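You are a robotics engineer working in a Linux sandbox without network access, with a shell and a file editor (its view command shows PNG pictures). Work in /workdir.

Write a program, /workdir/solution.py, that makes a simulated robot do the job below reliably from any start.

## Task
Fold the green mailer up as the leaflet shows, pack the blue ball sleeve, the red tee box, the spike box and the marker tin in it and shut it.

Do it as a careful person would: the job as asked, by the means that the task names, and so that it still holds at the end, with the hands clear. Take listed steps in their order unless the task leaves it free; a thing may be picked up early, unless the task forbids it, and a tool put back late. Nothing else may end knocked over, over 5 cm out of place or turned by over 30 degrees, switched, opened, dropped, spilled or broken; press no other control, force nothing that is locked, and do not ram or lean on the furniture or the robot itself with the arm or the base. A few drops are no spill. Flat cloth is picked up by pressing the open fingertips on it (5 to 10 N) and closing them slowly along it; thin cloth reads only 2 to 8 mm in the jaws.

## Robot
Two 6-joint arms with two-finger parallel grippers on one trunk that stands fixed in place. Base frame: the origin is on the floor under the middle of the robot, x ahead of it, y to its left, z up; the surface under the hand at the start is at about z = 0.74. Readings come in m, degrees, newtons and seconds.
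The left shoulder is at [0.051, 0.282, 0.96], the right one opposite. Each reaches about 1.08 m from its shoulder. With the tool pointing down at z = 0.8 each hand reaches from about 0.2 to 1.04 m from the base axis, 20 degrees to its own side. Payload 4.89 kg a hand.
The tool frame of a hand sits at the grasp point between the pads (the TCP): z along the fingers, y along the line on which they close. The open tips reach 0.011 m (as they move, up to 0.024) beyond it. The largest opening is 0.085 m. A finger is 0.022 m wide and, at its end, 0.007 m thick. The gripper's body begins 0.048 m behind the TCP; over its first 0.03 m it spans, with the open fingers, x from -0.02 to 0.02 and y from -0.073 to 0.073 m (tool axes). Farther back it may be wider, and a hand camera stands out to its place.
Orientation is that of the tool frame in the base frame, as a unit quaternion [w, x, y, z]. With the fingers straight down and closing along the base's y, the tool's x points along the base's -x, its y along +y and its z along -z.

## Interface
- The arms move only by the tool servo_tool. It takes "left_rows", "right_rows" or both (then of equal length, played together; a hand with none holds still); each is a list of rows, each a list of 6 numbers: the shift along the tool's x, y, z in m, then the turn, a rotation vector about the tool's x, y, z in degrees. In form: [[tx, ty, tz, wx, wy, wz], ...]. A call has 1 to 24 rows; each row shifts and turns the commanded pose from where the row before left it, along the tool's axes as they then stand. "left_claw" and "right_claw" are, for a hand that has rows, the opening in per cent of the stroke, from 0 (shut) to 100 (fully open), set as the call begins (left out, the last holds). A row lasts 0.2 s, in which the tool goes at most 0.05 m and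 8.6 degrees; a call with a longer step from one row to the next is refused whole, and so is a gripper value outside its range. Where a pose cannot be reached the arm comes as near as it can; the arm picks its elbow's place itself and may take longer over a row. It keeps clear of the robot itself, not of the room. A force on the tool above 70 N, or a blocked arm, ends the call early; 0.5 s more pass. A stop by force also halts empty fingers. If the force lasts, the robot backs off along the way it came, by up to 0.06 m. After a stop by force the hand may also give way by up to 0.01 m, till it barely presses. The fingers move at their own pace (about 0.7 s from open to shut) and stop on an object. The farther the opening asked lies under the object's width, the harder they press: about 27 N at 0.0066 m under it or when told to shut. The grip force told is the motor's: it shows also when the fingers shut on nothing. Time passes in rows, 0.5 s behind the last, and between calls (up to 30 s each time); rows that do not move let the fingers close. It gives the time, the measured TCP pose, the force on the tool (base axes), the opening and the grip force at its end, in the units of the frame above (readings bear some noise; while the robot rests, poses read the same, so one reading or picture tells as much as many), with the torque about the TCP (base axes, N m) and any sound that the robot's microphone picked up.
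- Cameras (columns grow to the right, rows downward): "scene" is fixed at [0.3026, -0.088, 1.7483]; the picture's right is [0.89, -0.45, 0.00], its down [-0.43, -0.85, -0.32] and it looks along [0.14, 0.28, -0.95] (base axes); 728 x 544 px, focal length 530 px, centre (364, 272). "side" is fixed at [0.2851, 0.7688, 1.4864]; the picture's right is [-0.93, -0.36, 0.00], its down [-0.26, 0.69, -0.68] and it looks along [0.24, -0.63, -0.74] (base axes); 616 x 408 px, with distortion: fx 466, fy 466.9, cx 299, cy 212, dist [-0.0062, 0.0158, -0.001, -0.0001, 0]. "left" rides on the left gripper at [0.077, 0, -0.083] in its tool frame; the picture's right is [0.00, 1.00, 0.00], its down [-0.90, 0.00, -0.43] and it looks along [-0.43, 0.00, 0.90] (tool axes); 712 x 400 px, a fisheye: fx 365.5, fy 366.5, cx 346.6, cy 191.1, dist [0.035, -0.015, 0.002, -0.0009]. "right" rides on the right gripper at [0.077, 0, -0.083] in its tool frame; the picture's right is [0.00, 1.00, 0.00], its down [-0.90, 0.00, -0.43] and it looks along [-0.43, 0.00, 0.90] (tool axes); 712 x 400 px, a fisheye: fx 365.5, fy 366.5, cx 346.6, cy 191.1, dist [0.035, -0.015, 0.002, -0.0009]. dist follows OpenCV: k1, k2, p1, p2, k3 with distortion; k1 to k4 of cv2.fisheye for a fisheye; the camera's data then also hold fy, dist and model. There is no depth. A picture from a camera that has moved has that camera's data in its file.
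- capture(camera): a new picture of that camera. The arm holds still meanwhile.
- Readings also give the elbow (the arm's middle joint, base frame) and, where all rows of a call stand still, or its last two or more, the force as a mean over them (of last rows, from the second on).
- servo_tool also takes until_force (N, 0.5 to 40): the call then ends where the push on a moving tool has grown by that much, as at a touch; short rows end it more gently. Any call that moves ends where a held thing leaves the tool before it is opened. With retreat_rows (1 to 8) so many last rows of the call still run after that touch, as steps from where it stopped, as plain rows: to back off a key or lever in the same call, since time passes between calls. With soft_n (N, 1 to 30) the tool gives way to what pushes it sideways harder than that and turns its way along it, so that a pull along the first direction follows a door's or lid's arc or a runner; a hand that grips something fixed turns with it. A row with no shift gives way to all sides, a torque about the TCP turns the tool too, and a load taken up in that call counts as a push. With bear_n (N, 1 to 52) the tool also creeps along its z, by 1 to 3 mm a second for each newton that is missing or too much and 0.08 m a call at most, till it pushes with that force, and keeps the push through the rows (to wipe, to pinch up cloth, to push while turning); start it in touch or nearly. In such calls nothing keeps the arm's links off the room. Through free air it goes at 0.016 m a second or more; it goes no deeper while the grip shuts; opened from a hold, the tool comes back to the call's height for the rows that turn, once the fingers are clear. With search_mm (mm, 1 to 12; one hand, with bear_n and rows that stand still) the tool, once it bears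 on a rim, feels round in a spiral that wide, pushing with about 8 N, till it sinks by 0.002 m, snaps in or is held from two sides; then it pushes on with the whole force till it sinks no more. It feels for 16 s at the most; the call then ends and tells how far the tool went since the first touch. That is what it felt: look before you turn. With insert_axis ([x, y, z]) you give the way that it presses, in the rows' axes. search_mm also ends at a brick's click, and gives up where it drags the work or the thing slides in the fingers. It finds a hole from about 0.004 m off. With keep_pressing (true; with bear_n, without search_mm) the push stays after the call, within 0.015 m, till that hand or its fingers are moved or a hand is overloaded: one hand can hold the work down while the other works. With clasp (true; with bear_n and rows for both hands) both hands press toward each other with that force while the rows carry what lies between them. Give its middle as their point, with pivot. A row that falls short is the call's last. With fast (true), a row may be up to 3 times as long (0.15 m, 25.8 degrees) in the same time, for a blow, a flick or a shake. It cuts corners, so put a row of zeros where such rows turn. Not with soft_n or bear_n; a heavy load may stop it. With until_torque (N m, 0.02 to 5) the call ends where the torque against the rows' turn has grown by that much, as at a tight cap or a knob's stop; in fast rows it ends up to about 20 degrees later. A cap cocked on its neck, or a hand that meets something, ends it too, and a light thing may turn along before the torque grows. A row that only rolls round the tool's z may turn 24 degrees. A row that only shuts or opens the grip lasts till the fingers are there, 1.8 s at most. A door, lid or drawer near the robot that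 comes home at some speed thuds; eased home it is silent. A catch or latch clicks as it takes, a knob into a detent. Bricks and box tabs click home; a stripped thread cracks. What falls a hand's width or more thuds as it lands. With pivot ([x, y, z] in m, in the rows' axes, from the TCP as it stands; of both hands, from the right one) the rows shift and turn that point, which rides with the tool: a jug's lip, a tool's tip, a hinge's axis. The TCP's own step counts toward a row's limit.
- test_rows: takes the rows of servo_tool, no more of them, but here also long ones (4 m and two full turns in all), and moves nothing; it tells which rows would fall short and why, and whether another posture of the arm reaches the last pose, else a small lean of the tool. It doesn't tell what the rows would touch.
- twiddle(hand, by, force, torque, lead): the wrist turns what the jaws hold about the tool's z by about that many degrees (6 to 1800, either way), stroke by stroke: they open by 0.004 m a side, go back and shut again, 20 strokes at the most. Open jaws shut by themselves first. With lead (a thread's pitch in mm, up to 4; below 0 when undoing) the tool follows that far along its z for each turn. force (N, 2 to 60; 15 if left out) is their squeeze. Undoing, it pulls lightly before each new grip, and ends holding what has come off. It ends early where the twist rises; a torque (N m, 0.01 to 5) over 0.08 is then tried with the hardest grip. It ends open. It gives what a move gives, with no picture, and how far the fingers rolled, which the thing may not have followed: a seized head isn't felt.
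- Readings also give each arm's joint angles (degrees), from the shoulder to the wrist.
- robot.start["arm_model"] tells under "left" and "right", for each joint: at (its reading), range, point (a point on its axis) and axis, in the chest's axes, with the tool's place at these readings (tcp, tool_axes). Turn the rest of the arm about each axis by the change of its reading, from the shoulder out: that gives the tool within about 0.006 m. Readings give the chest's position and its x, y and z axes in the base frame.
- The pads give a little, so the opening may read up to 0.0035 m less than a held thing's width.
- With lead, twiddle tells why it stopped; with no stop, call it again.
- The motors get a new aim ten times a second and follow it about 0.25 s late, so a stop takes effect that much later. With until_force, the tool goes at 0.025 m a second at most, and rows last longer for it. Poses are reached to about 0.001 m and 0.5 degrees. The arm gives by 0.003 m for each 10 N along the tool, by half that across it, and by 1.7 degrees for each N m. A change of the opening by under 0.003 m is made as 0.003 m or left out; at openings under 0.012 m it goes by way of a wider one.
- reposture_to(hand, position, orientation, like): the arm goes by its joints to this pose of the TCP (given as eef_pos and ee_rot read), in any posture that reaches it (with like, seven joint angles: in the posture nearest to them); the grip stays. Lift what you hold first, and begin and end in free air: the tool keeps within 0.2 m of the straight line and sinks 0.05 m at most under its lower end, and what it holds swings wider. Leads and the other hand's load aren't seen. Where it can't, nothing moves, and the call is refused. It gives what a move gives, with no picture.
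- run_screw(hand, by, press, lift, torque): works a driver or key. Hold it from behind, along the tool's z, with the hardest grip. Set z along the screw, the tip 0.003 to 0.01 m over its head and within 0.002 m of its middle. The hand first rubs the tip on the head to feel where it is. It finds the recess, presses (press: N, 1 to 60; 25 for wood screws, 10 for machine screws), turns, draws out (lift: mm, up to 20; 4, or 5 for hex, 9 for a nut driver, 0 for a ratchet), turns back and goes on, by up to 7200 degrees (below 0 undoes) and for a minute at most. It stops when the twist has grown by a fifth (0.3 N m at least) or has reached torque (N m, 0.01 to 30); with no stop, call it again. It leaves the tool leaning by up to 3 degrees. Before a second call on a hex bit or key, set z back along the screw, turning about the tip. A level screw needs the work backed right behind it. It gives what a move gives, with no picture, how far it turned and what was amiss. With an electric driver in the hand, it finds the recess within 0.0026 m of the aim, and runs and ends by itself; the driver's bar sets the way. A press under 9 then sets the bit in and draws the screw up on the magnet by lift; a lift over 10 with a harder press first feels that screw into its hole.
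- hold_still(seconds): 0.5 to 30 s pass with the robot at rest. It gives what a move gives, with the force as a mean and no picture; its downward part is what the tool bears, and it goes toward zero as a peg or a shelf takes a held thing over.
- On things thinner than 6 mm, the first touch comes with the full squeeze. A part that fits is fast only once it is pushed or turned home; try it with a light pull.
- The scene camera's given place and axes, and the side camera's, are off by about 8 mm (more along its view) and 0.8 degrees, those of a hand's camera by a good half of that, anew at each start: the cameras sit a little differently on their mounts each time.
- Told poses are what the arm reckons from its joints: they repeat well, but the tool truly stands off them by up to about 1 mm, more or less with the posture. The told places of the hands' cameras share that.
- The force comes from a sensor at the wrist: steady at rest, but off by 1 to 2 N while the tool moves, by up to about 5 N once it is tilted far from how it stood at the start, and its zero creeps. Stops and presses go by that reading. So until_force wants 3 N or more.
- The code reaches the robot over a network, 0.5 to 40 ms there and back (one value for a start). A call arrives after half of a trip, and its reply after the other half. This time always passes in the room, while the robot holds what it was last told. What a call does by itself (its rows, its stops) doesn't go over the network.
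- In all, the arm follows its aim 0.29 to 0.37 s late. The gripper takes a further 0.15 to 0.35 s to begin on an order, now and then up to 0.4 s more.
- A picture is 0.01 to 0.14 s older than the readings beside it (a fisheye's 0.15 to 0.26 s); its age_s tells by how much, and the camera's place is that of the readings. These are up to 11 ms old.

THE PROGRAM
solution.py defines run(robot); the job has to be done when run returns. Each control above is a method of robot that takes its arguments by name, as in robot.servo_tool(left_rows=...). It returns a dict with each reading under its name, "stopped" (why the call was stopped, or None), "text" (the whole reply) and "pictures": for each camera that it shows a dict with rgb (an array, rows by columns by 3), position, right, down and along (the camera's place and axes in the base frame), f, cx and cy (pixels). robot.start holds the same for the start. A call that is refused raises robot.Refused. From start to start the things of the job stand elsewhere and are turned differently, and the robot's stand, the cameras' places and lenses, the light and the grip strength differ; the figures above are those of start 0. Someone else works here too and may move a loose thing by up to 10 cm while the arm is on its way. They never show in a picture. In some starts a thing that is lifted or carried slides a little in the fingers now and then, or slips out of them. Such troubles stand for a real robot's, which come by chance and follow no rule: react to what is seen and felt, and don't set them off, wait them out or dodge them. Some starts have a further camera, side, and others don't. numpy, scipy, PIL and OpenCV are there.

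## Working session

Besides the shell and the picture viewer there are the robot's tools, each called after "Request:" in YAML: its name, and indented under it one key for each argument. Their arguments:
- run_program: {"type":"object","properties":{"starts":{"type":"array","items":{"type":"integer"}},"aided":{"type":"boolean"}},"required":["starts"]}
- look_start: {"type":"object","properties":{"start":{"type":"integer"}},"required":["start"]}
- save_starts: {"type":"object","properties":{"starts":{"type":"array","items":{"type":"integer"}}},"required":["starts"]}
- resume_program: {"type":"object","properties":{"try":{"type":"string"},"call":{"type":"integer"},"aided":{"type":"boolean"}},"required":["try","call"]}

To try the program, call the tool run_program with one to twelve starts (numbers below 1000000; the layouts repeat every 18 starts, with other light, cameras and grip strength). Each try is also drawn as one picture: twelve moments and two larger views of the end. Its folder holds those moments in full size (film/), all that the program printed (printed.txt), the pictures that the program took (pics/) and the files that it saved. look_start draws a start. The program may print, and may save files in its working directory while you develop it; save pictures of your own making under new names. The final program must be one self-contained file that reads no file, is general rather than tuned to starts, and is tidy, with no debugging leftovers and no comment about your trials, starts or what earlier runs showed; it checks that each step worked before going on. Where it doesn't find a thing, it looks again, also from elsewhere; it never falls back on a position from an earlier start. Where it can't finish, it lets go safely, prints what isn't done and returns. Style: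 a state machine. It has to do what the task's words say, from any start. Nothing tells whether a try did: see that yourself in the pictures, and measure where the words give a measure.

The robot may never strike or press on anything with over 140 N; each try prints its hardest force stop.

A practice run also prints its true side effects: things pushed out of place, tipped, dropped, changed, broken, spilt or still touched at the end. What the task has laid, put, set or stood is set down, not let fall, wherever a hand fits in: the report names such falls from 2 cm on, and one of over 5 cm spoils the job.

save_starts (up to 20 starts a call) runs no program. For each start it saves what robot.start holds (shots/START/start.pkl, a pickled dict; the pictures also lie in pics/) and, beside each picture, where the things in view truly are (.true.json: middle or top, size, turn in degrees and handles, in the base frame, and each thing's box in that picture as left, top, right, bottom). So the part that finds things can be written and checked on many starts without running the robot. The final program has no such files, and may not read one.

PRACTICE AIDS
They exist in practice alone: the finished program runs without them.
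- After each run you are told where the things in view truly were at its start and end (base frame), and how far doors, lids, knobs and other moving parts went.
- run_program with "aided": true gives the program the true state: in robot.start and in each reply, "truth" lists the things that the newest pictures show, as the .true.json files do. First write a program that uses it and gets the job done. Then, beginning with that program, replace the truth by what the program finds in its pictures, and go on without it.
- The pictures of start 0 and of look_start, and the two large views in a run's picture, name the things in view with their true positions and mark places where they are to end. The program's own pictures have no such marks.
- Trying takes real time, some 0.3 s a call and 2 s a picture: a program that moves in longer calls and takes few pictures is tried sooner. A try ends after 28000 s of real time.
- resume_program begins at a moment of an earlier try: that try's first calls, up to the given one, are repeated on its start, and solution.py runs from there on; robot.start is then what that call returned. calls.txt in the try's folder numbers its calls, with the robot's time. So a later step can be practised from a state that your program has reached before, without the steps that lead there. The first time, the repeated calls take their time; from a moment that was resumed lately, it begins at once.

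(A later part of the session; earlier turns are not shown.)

View /workdir/v/a.png

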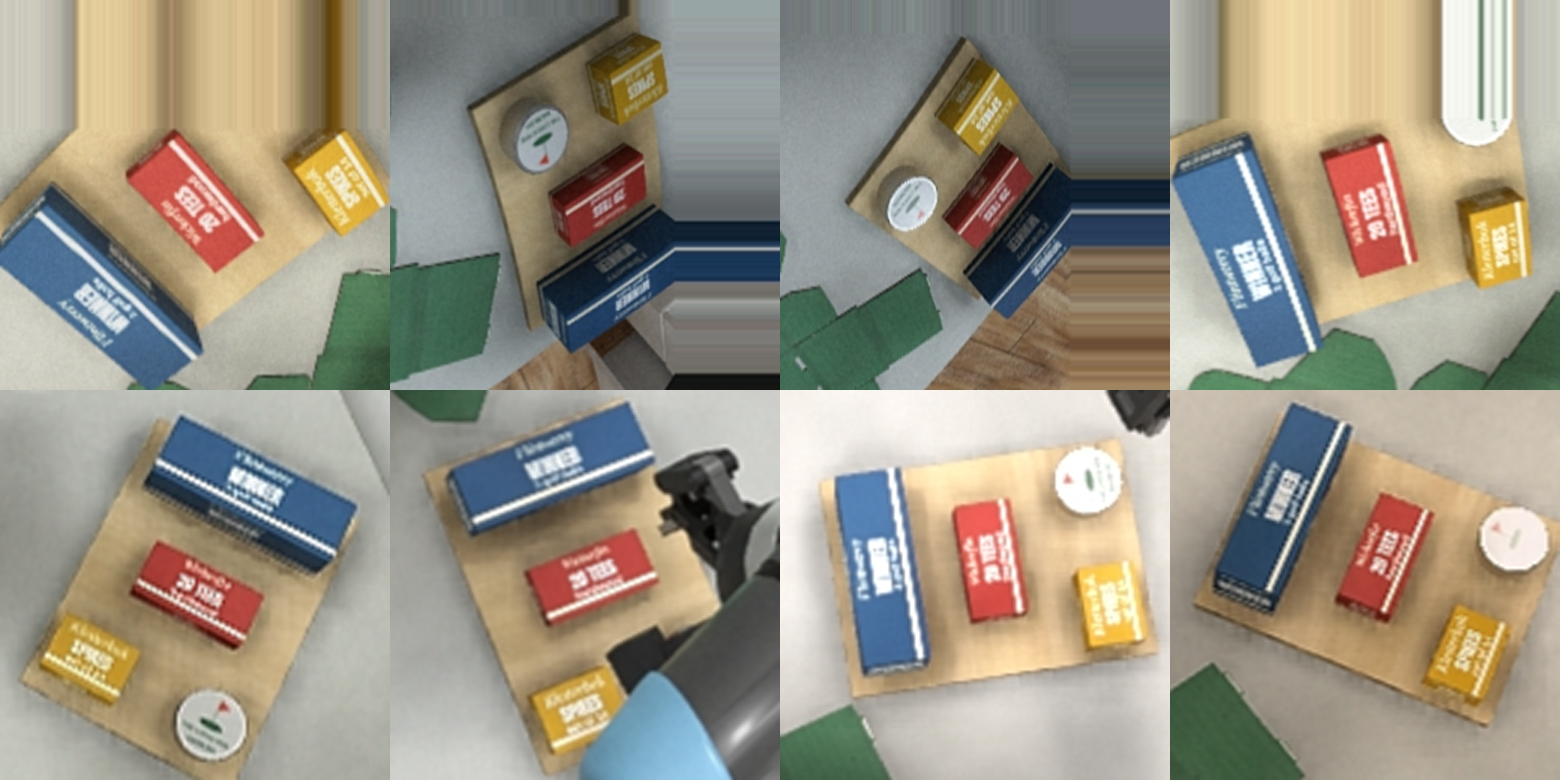

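```bash
cd /workdir; ls; ls src dev runs | head -150; cat src/p0_head.py src/p1_model.py
```

```text
__pycache__
dev
pics
runs
shots
solution.py
src
start0
v
dev:
aa.py
cam.py
e1.py
e10.py
e11.py
e12.py
e13.py
e14.py
e15.py
e16.py
e17.py
e18.py
e19.py
e2.py
e20.py
e21.py
e22.py
e22_ok.py
e23.py
e24.py
e25.py
e3.py
e4.py
e5.py
e6.py
e7.py
e8.py
e9.py
ear_s2.py
ear_search.py
feas.py
film.py
geo.py
layouts.pkl
lib.py
mk.sh
mock.py
model.py
mont.py
off.py
prim.py
side.py
t1.py
t2.py
t3.py
t4.py
t5.py
v0.py
v1.py
v2.py
wing_s.py

runs:
002_start4
003_start4
004_start4
005_start4
006_start4
007_start4
008_start4
009_start4
010_start4
011_start4
012_start4
013_start4
014_start4
015_start4
016_start4
017_start4
018_start4
019_start4
020_start4
021_start4
022_start4
023_start4
024_start4
025_start4
026_start4
027_start4
028_start4
029_start22
029_start4
029_start40
030_start22
030_start4
030_start40
030_start58
031_start4
032_start4
033_start4
034_start4
035_start4
036_start4
037_start4
038_start4
039_start4
040_start4
041_start4
042_start4
042_start8
043_start4
044_start4
045_start4
046_start15
046_start28
046_start8
046_start9
047_start1
047_start10
047_start15
047_start16
047_start22
047_start3
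047_start4
047_start9
048_start10
048_start15
048_start4

src:
p0_head.py
p1_model.py
p2_arms.py
p3_vision.py
"""Fold the green mailer, pack the four prizes in it and shut it.

Lengths are in mm and angles in degrees. The mailer's frame lies on the table under the middle
of its floor: u to the right, v toward the lid, z up. A hand's poses are written for the right
hand in that frame and mirrored for the left, so u always grows toward the hand's own side.
"""
import copy
from dataclasses import dataclass, field

import cv2
import numpy as np
from scipy.ndimage import map_coordinates
from scipy.spatial.transform import Rotation

LEFT, RIGHT = -1, 1
HAND = {LEFT: "left", RIGHT: "right"}
TABLE_Z = 740.0


class Failed(Exception):
    """A step did not work."""


# ------------------------------------------------------------------ rigid motions

def turn(axis, angle):
    axis = np.asarray(axis, float)
    return cv2.Rodrigues(axis / np.linalg.norm(axis) * np.radians(angle))[0]


def pose(rotation=np.eye(3), position=(0, 0, 0)):
    matrix = np.eye(4)
    matrix[:3, :3], matrix[:3, 3] = rotation, position
    return matrix


def inverse(a):
    return pose(a[:3, :3].T, -a[:3, :3].T @ a[:3, 3])


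def apply(a, points):
    return np.asarray(points, float) @ a[:3, :3].T + a[:3, 3]


def shifted(a, du=0.0, dv=0.0, dz=0.0):
    return pose(position=(du, dv, dz)) @ a


def hinged(axis, angle, point):
    rotation = turn(axis, angle)
    return pose(rotation, point - rotation @ point)


def on_table(x, y, yaw):
    return pose(turn((0, 0, 1), yaw), (x, y, TABLE_Z))


def turn_between(a, b):
    return Rotation.from_matrix(a[:3, :3].T @ b[:3, :3]).as_rotvec()


def blend(a, b, share):
    rotation = a[:3, :3] @ cv2.Rodrigues(turn_between(a, b) * share)[0]
    return pose(rotation, a[:3, 3] + share * (b[:3, 3] - a[:3, 3]))


def heading(angle):
    return np.array([np.cos(np.radians(angle)), np.sin(np.radians(angle))])


def wrapped(angle, period=360.0):
    return (angle + period / 2) % period - period / 2


def sweep(function, keys, steps):
    """The function's values at so many steps between each two keys, the first key left out."""
    keys = np.array(keys, float).reshape(len(keys), -1)
    return [function(*(a + (b - a) * k / steps))
            for a, b in zip(keys, keys[1:]) for k in range(1, steps + 1)]


def lookup(table, key):
    table = np.array(table, float)
    return [np.interp(key, table[:, 0], column) for column in table.T[1:]]


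# ------------------------------------------------------------------ the mailer

CARD = 3.0
HALF_WIDTH, HALF_DEPTH = 100.5, 56.5
FRONT, BACK, LID, TUCK = 65.0, 66.5, 110.0, 60.0
OUTER, RIM, INNER = 67.5, 7.0, 65.5


def rectangle(u0, u1, v0, v1):
    return [(u0, v0), (u1, v0), (u1, v1), (u0, v1)]


def make_panels():
    """name: (parent, a point of its crease, the way outward from it, outline on the flat blank)."""
    ear = [(97.5, 59.5), (149, 59.5), (149, 104), (124, 118), (97.5, 120)]
    wing = [(90, 125), (104, 129), (118, 138), (132, 152), (146, 173), (146, 205), (90, 226)]
    tuck = [(84.5, 233), (84.5, 275), (79, 287), (67, 292)]
    panels = {
        "floor": (None, None, None, rectangle(-100.5, 100.5, -56.5, 56.5)),
        "front": ("floor", (0, -56.5), (0, -1), rectangle(-97.5, 97.5, -121.5, -56.5)),
        "back": ("floor", (0, 56.5), (0, 1), rectangle(-97.5, 97.5, 56.5, 123)),
        "lid": ("back", (0, 123), (0, 1), rectangle(-90, 90, 123, 233)),
        "tuck": ("lid", (0, 233), (0, 1), tuck + [(-u, v) for u, v in tuck[::-1]]),
    }
    for side, hand in HAND.items():
        for name, parent, crease, outline in (
                ("back ear", "back", 97.5, ear),
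                ("front ear", "front", 97.5, [(u, -v) for u, v in ear[::-1]]),
                ("wing", "lid", 90, wing),
                ("outer", "floor", 100.5, rectangle(100.5, 168, -57.5, 57.5)),
                ("rim", f"{hand} outer", 168, rectangle(168, 175, -56, 56)),
                ("inner", f"{hand} rim", 175, [(175, -54), (237.5, -50.5), (237.5, 50.5), (175, 54)])):
            panels[f"{hand} {name}"] = (parent, (side * crease, 0), (side, 0),
                                        [(side * u, v) for u, v in outline][::side])
    return panels


PANELS = make_panels()


def panel_frames(folds):
    """Where each panel's middle plane lies in the mailer's frame.

    The fold "tilt" raises the floor about the back crease and leaves the back wall where it is.
    """
    frames = {}
    for name, (parent, crease, outward, _) in PANELS.items():
        if parent is None:
            frames[name] = pose(position=(0, 0, CARD / 2)) @ hinged(
                (-1, 0, 0), folds.get("tilt", 0), np.array([0, HALF_DEPTH, 0]))
        else:
            angle = folds.get(name, 0) + (folds.get("tilt", 0) if name == "back" else 0)
            frames[name] = frames[parent] @ hinged((outward[1], -outward[0], 0), angle, np.array([*crease, 0]))
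    return frames


def outline_samples(outline, spacing=5.0):
    """Points along an outline, with the directions along it and out of it."""
    points, tangents = [], []
    for a, b in zip(outline, outline[1:] + outline[:1]):
        a, b = np.array([*a, 0.0]), np.array([*b, 0.0])
        length = np.linalg.norm(b - a)
        count = max(1, round(length / spacing))
        points += [a + (b - a) * (k + 0.5) / count for k in range(count)]
        tangents += [(b - a) / length] * count
    return np.array(points), np.array(tangents), np.cross(tangents, (0, 0, 1))


EDGES = {name: outline_samples(panel[3]) for name, panel in PANELS.items()}


@dataclass
class Mailer:
    x: float
    y: float
    yaw: float
    folds: dict = field(default_factory=dict)

    @property
    def frame(self):
        return on_table(self.x, self.y, self.yaw)

    def frames(self):
        frame = self.frame
        return {name: frame @ panel for name, panel in panel_frames(self.folds).items()}

    def changed(self, names, steps):
        """A copy with these of x, y, yaw and the folds changed by the steps."""
        other = Mailer(self.x, self.y, self.yaw, dict(self.folds))
        for name, step in zip(names, steps):
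            if name in ("x", "y", "yaw"):
                setattr(other, name, getattr(other, name) + step)
            else:
                other.folds[name] = other.folds.get(name, 0) + step
        return other


def along_chain(lengths, angles, distance=None, off=0.0):
    """(outward, up) from the first crease to a point of a chain of panels, and its slope there.

    The point lies `off` outside the middle plane and `distance` along the chain (default: its end).
    """
    point, slope = np.array([0, CARD / 2]), 0.0
    distance = sum(lengths) if distance is None else distance
    for index, (length, angle) in enumerate(zip(lengths, angles)):
        slope += angle
        if distance <= length or index == len(lengths) - 1:
            return point + distance * heading(slope) + off * heading(slope - 90), slope
        point, distance = point + length * heading(slope), distance - length
```

```bash
cd /workdir; cat src/p2_arms.py src/p3_vision.py
```

```text
# ------------------------------------------------------------------ the arms' shape

UPPER_ARM, FOREARM, WRIST_OFFSET, WRIST_DROP, WRIST_TO_TCP = 425.0, 392.2, 134.0, 100.0, 242.1
TIP_X, TIP_Y = 11.0, 7.0


def arm_shape(side, tools):
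    """For tool poses in the base frame: spheres (centres, radii) that cover the arm, and its spare reach."""
    x, z, tcp = tools[..., :3, 0], tools[..., :3, 2], tools[..., :3, 3]
    shoulder = np.array([60.0, -420.0 * side, 960.0])
    wrist = tcp - WRIST_TO_TCP * z
    radius = np.linalg.norm((wrist - shoulder)[..., :2], axis=-1)
    pan = np.arctan2(wrist[..., 1] - shoulder[1], wrist[..., 0] - shoulder[0])
    pan = pan - side * np.arcsin(np.minimum(1, WRIST_OFFSET / radius))
    ahead = np.stack([np.cos(pan), np.sin(pan), 0 * pan], -1)
    across = np.cross((0, 0, 1), ahead)
    link = np.cross(z, across)
    link /= np.linalg.norm(link, axis=-1, keepdims=True)
    knuckle, inward = wrist - WRIST_DROP * link, side * across
    out, up = ((knuckle - shoulder) * ahead).sum(-1), knuckle[..., 2] - shoulder[2]
    span = np.hypot(out, up)
    bend = np.arccos(np.clip((span ** 2 - UPPER_ARM ** 2 - FOREARM ** 2) / (2 * UPPER_ARM * FOREARM), -1, 1))
    lift = np.arctan2(out, up) - np.arctan2(FOREARM * np.sin(bend), UPPER_ARM + FOREARM * np.cos(bend))
    elbow = shoulder + UPPER_ARM * (np.sin(lift)[..., None] * ahead + np.cos(lift)[..., None] * (0, 0, 1))
    links = [(tcp - 105 * z, wrist - 25 * z, 5, 43), (wrist, knuckle - 15 * link, 3, 44),
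             (knuckle, knuckle - 150 * inward, 4, 48), (knuckle - 127 * inward, elbow, 8, 48),
             (elbow - 20 * inward, elbow + 160 * inward, 4, 65), (elbow + 138 * inward, shoulder + 138 * inward, 8, 60),
             (tcp - 90 * z + 77 * x, tcp - 90 * z + 77 * x, 1, 30)]
    centres = [a + (b - a) * share for a, b, count, _ in links for share in np.linspace(0, 1, count)]
    radii = [size for _, _, count, size in links for _ in range(count)]
    roll = np.degrees(np.arctan2((tools[..., :3, 1] * link).sum(-1), -(x * link).sum(-1)))
    spare = np.minimum(np.minimum(radius - 255, 812 - span), 3 * (172 - abs(roll)))
    return np.stack(centres, -2), np.array(radii, float), spare


# Spheres (x, y, z, radius) in the tool's frame that cover a gripper at any opening.
GRIPPER = np.array([(0, y, z, 26) for y in (-50, -25, 0, 25, 50) for z in (-70, -40)]
                   + [(0, y, 0, 18) for y in (-36, -12, 12, 36)], float)


def tip_reach(opening):
    """How far the fingertips stand beyond the TCP."""
    return np.sqrt(57.15 ** 2 - (opening / 2 - 5.4) ** 2) - 32.9


def attitude(camera=0.0, lean=0.0, toward=0.0):
    """Fingers down with the camera on the side `camera`; then the wrist leans toward `toward`."""
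    return turn((*heading(toward + 90), 0), lean) @ turn((0, 0, 1), camera) @ np.diag([1.0, -1, -1])


def tip_at(point, rotation, opening=0.0, at=(0, 0)):
    """The tool pose that puts the place `at` (tool x, y) of the fingertips' plane on the point."""
    return pose(rotation, np.array(point, float) - rotation @ (*at, tip_reach(opening)))


def tip_support(rotation, normal, opening=0.0):
    """How far the middle of the fingertips stands off a plane that their corner touches."""
    return abs(rotation[:, 0] @ normal) * TIP_X + abs(rotation[:, 1] @ normal) * (opening / 2 + TIP_Y)


# ------------------------------------------------------------------ pictures

class View:
    """One picture, with its camera's model and the parts of it that the robot hides."""

    def __init__(self, camera, picture, tools, mounts):
        self.camera, self.lens, self.mounts = camera, picture, mounts
        self.told = pose(np.array([picture[axis] for axis in ("right", "down", "along")]).T,
                         1000 * np.array(picture["position"]))
        self.shape = picture["rgb"].shape[:2]
        self.rgb = self.balanced(picture["rgb"].astype(np.float32))
        red, green, blue = cv2.split(self.rgb)
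        self.green = np.maximum(0, np.minimum(green - 0.6 * red - 0.4 * blue, green - red))
        self.hidden = self.robot_mask(tools)

    @staticmethod
    def balanced(rgb):
        """The picture scaled so that the pale table is grey at 200."""
        pixels = rgb[::4, ::4].reshape(-1, 3)
        pale = pixels[pixels.min(1) > 0.72 * pixels.max(1)]
        pale = pale[pale.sum(1) >= 0.75 * np.percentile(pale.sum(1), 95)] if len(pale) > 200 else pixels
        return rgb * (200 / np.maximum(np.median(pale, 0), 30)).astype(np.float32)

    @property
    def frame(self):
        fix = self.mounts.get(self.camera, np.zeros(6))
        return self.told @ pose(cv2.Rodrigues(np.radians(fix[3:]))[0], fix[:3])

    def project(self, points):
        x, y, z = np.moveaxis(apply(inverse(self.frame), points), -1, 0)
        model, k = self.lens.get("model"), self.lens.get("dist")
        if model == "fisheye":
            radius = np.hypot(x, y) + 1e-9
            angle = np.minimum(np.arctan2(radius, z), 1.6)
            scale = angle * np.polyval([*k[::-1], 1], angle ** 2) / radius
            a, b = x * scale, y * scale
        else:
            a, b = (np.clip(c / np.maximum(z, 1), -2, 2) for c in (x, y))
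            if k is not None:
                square = a * a + b * b
                gain = np.polyval([k[4], k[1], k[0], 1], np.minimum(square, 1.5))
                a, b = (a * gain + 2 * k[2] * a * b + k[3] * (square + 2 * a * a),
                        b * gain + 2 * k[3] * a * b + k[2] * (square + 2 * b * b))
        return np.stack([self.lens["cx"] + self.lens["f"] * a,
                         self.lens["cy"] + self.lens.get("fy", self.lens["f"]) * b], -1)

    def robot_mask(self, tools):
        mask = np.zeros(self.shape, np.uint8)
        for side, tool in tools.items():
            if self.camera == HAND[side]:
                dark = cv2.morphologyEx((self.rgb.max(2) < 62).astype(np.uint8), cv2.MORPH_OPEN, np.ones((5, 5)))
                mask |= cv2.dilate(dark & (self.green < 9), np.ones((15, 15)))
                continue
            centres, radii, _ = arm_shape(side, tool)
            centres, radii = np.vstack([centres, apply(tool, GRIPPER[:, :3])]), np.r_[radii * 1.2, GRIPPER[:, 3]]
            local = apply(inverse(self.frame), centres)
            for pixel, place, radius in zip(self.project(centres), local, radii):
                if place[2] > radius:
                    size = self.lens["f"] * radius * np.linalg.norm(place) / place[2] ** 2
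                    size = size * (place[2] / np.linalg.norm(place)) ** 1.5 if self.camera in HAND.values() else size
                    cv2.circle(mask, (int(pixel[0]), int(pixel[1])), int(size) + 2, 1, -1)
        return mask

    def read(self, image, pixels, outside=0.0, order=1):
        return map_coordinates(image, [pixels[..., 1], pixels[..., 0]], order=order, cval=outside)

    def sees(self, pixels):
        return self.read(self.hidden, pixels, outside=1, order=0) == 0

    def silhouette(self, outlines):
        mask = np.zeros(self.shape, np.uint8)
        for points in outlines:
            cv2.fillPoly(mask, [np.round(self.project(points) * 16).astype(np.int32)], 1, shift=4)
        return mask

    def normals(self, points, tangents, outward):
        """The pixels of points on an edge, and the edge's outward normals in the picture."""
        pixels = self.project(points)
        along = self.project(points + tangents) - pixels
        normals = along[:, ::-1] * (1, -1) / (np.linalg.norm(along, axis=1, keepdims=True) + 1e-9)
        spread = ((self.project(points + outward) - pixels) * normals).sum(1)
        return pixels, normals * np.sign(spread)[:, None], abs(spread)

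    def find_edges(self, image, pixels, normals, reach, least):
        """How far along each normal the image drops to nearly nothing; NaN where it does not."""
        offsets = np.arange(-reach - 4, reach + 4.25, 0.5)
        profile = self.read(image, pixels[:, None] + offsets[:, None] * normals[:, None])
        smooth = cv2.blur(profile, (5, 1))
        inside, outside = smooth[:, 2:-14], smooth[:, 14:-2]
        drop = (inside - outside) * (outside < 0.45 * inside)
        best = (drop * (1 - 0.3 * abs(offsets[8:-8]) / reach)).argmax(1)
        rows = np.arange(len(pixels))
        high, low = inside[rows, best], outside[rows, best]
        window = profile[rows[:, None], best[:, None] + np.arange(2, 15)]
        share = np.clip((window - low[:, None]) / np.maximum(high - low, 1e-3)[:, None], 0.15, 0.85)
        found = offsets[best + 2] - 0.25 + 0.5 * ((share - 0.15) / 0.7).sum(1)
        return np.where(drop[rows, best] > least, found, np.nan)


def solve(residuals, count, priors, scale):
    """One robust Gauss-Newton step for `count` unknowns: (step, its standard errors)."""
    error = residuals(np.zeros(count))
    jacobian = np.stack([(residuals(0.05 * unit) - error) / 0.05 for unit in np.eye(count)], 1)
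    value, weight = priors
    step = np.zeros(count)
    for _ in range(6):
        trust = 1 / (1 + ((error + jacobian @ step) / scale) ** 2) ** 2 / PIXEL_NOISE ** 2
        normal = jacobian.T @ (trust[:, None] * jacobian) + np.diag(weight)
        step = -np.linalg.solve(normal, jacobian.T @ (trust * error) + weight * value)
    return step, np.sqrt(np.diag(np.linalg.inv(normal)))


PIXEL_NOISE = 1.5


# ------------------------------------------------------------------ finding the mailer

def facing_outlines(frames, eye):
    """For each panel, the outline of its face toward the eye, in the panel's own coordinates."""
    return {name: EDGES[name][0] + (0, 0, CARD / 2 * np.sign(apply(inverse(frame), eye)[2]))
            for name, frame in frames.items()}


def match_outline(view, mailer, reach):
    """Pair the mailer's expected outline with green edges: (panels, points, pixels, normals, number sought)."""
    frames = mailer.frames()
    faces = facing_outlines(frames, view.frame[:3, 3])
    placed = {name: apply(frames[name], face) for name, face in faces.items()}
    mask = view.silhouette(placed.values())
    directions = [np.vstack([EDGES[name][k] @ frames[name][:3, :3].T for name in faces]) for k in (1, 2)]
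    points = np.vstack(list(placed.values()))
    pixels, normals, spread = view.normals(points, *directions)
    keep = spread > 0.2 * view.lens["f"] / np.linalg.norm(points - view.frame[:3, 3], axis=1)
    for offset in (-4, 2, 5):
        probe = pixels + offset * normals
        keep &= view.sees(probe) & ((view.read(mask, probe, order=0) > 0) == (offset < 0))
    sought = np.flatnonzero(keep)
    offsets = view.find_edges(view.green, pixels[sought], normals[sought], reach, 9) if len(sought) else np.zeros(0)
    found, offsets = sought[np.isfinite(offsets)], offsets[np.isfinite(offsets)]
    panels = np.repeat(np.arange(len(faces)), [len(face) for face in faces.values()])
    return (panels[found], np.vstack(list(faces.values()))[found],
            pixels[found] + offsets[:, None] * normals[found], normals[found], len(sought))


def fit_mailer(views, mailer, folds=(), cameras=(), reaches=(14, 8, 4, 3)):
    """Fit the mailer's place, the given folds and the given cameras' mounts to the views.

    Gives the mailer, the share of its expected outline that was seen, and the standard errors.
    """
    names = ["x", "y", "yaw", *folds]
    mounts = views[0].mounts
    sigmas = np.r_[100, 100, 30, [12] * len(folds), np.tile([6, 6, 8, 0.8, 0.8, 0.8], len(cameras))]
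    total = np.r_[np.zeros(len(names)), *[mounts.get(camera, np.zeros(6)) for camera in cameras]]

    def moved(step):
        for index, camera in enumerate(cameras):
            mounts[camera] = (total + step)[len(names) + 6 * index:][:6]
        return mailer.changed(names, total + step)

    def residuals(step):
        frames = np.array(list(moved(step).frames().values()))
        errors = []
        for view, (panels, points, pixels, normals, _) in zip(views, matches):
            placed = np.einsum("nij,nj->ni", frames[panels, :3, :3], points) + frames[panels, :3, 3]
            errors.append(((view.project(placed) - pixels) * normals).sum(1))
        return np.concatenate(errors)

    for reach in reaches:
        matches = [match_outline(view, moved(0), reach) for view in views]
        step, errors = solve(residuals, len(total), (total, 1 / sigmas ** 2), reach / 2)
        total = total + step
    seen = (abs(residuals(0)) < 2).sum() / max(60, sum(match[4] for match in matches))
    return moved(0), seen, dict(zip(names, errors))


CELL = 4.0
GRID = np.stack(np.meshgrid(np.arange(40, 1300, CELL), np.arange(-760, 960, CELL), TABLE_Z, indexing="ij"), -1)[:, :, 0]


def cells(points):
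    """(column, row) in the table's map."""
    return (np.asarray(points)[..., 1::-1] - GRID[0, 0, 1::-1]) / CELL


def search_mailer(view, mailer, turns):
    """The place where the mailer's shadow, cast from the camera and turned by any of `turns`, is greenest."""
    pixels, eye = view.project(GRID), view.frame[:3, 3]
    score = (np.clip(view.read(view.green, pixels) / 12, 0, 2) - 1) * view.sees(pixels)
    best = (-np.inf, mailer)
    for angle in turns:
        turned = mailer.changed(["yaw"], [angle])
        shadow = np.zeros((181, 181), np.uint8)
        for name, frame in turned.frames().items():
            points = apply(frame, [(u, v, 0) for u, v in PANELS[name][3]])
            points = eye + (points - eye) * (TABLE_Z - eye[2]) / (points[:, 2:] - eye[2])
            cv2.fillPoly(shadow, [np.round(cells(points) - cells([turned.x, turned.y]) + 90).astype(np.int32)], 1)
        template = 2 * shadow.astype(np.float32) - cv2.dilate(shadow, np.ones((9, 9)))
        response = cv2.filter2D(score.astype(np.float32), -1, template, borderType=cv2.BORDER_CONSTANT)
        if response.max() > best[0]:
            x, y, _ = GRID[np.unravel_index(response.argmax(), response.shape)]
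            best = (response.max(), Mailer(x, y, wrapped(turned.yaw), turned.folds))
    return best[1]
```

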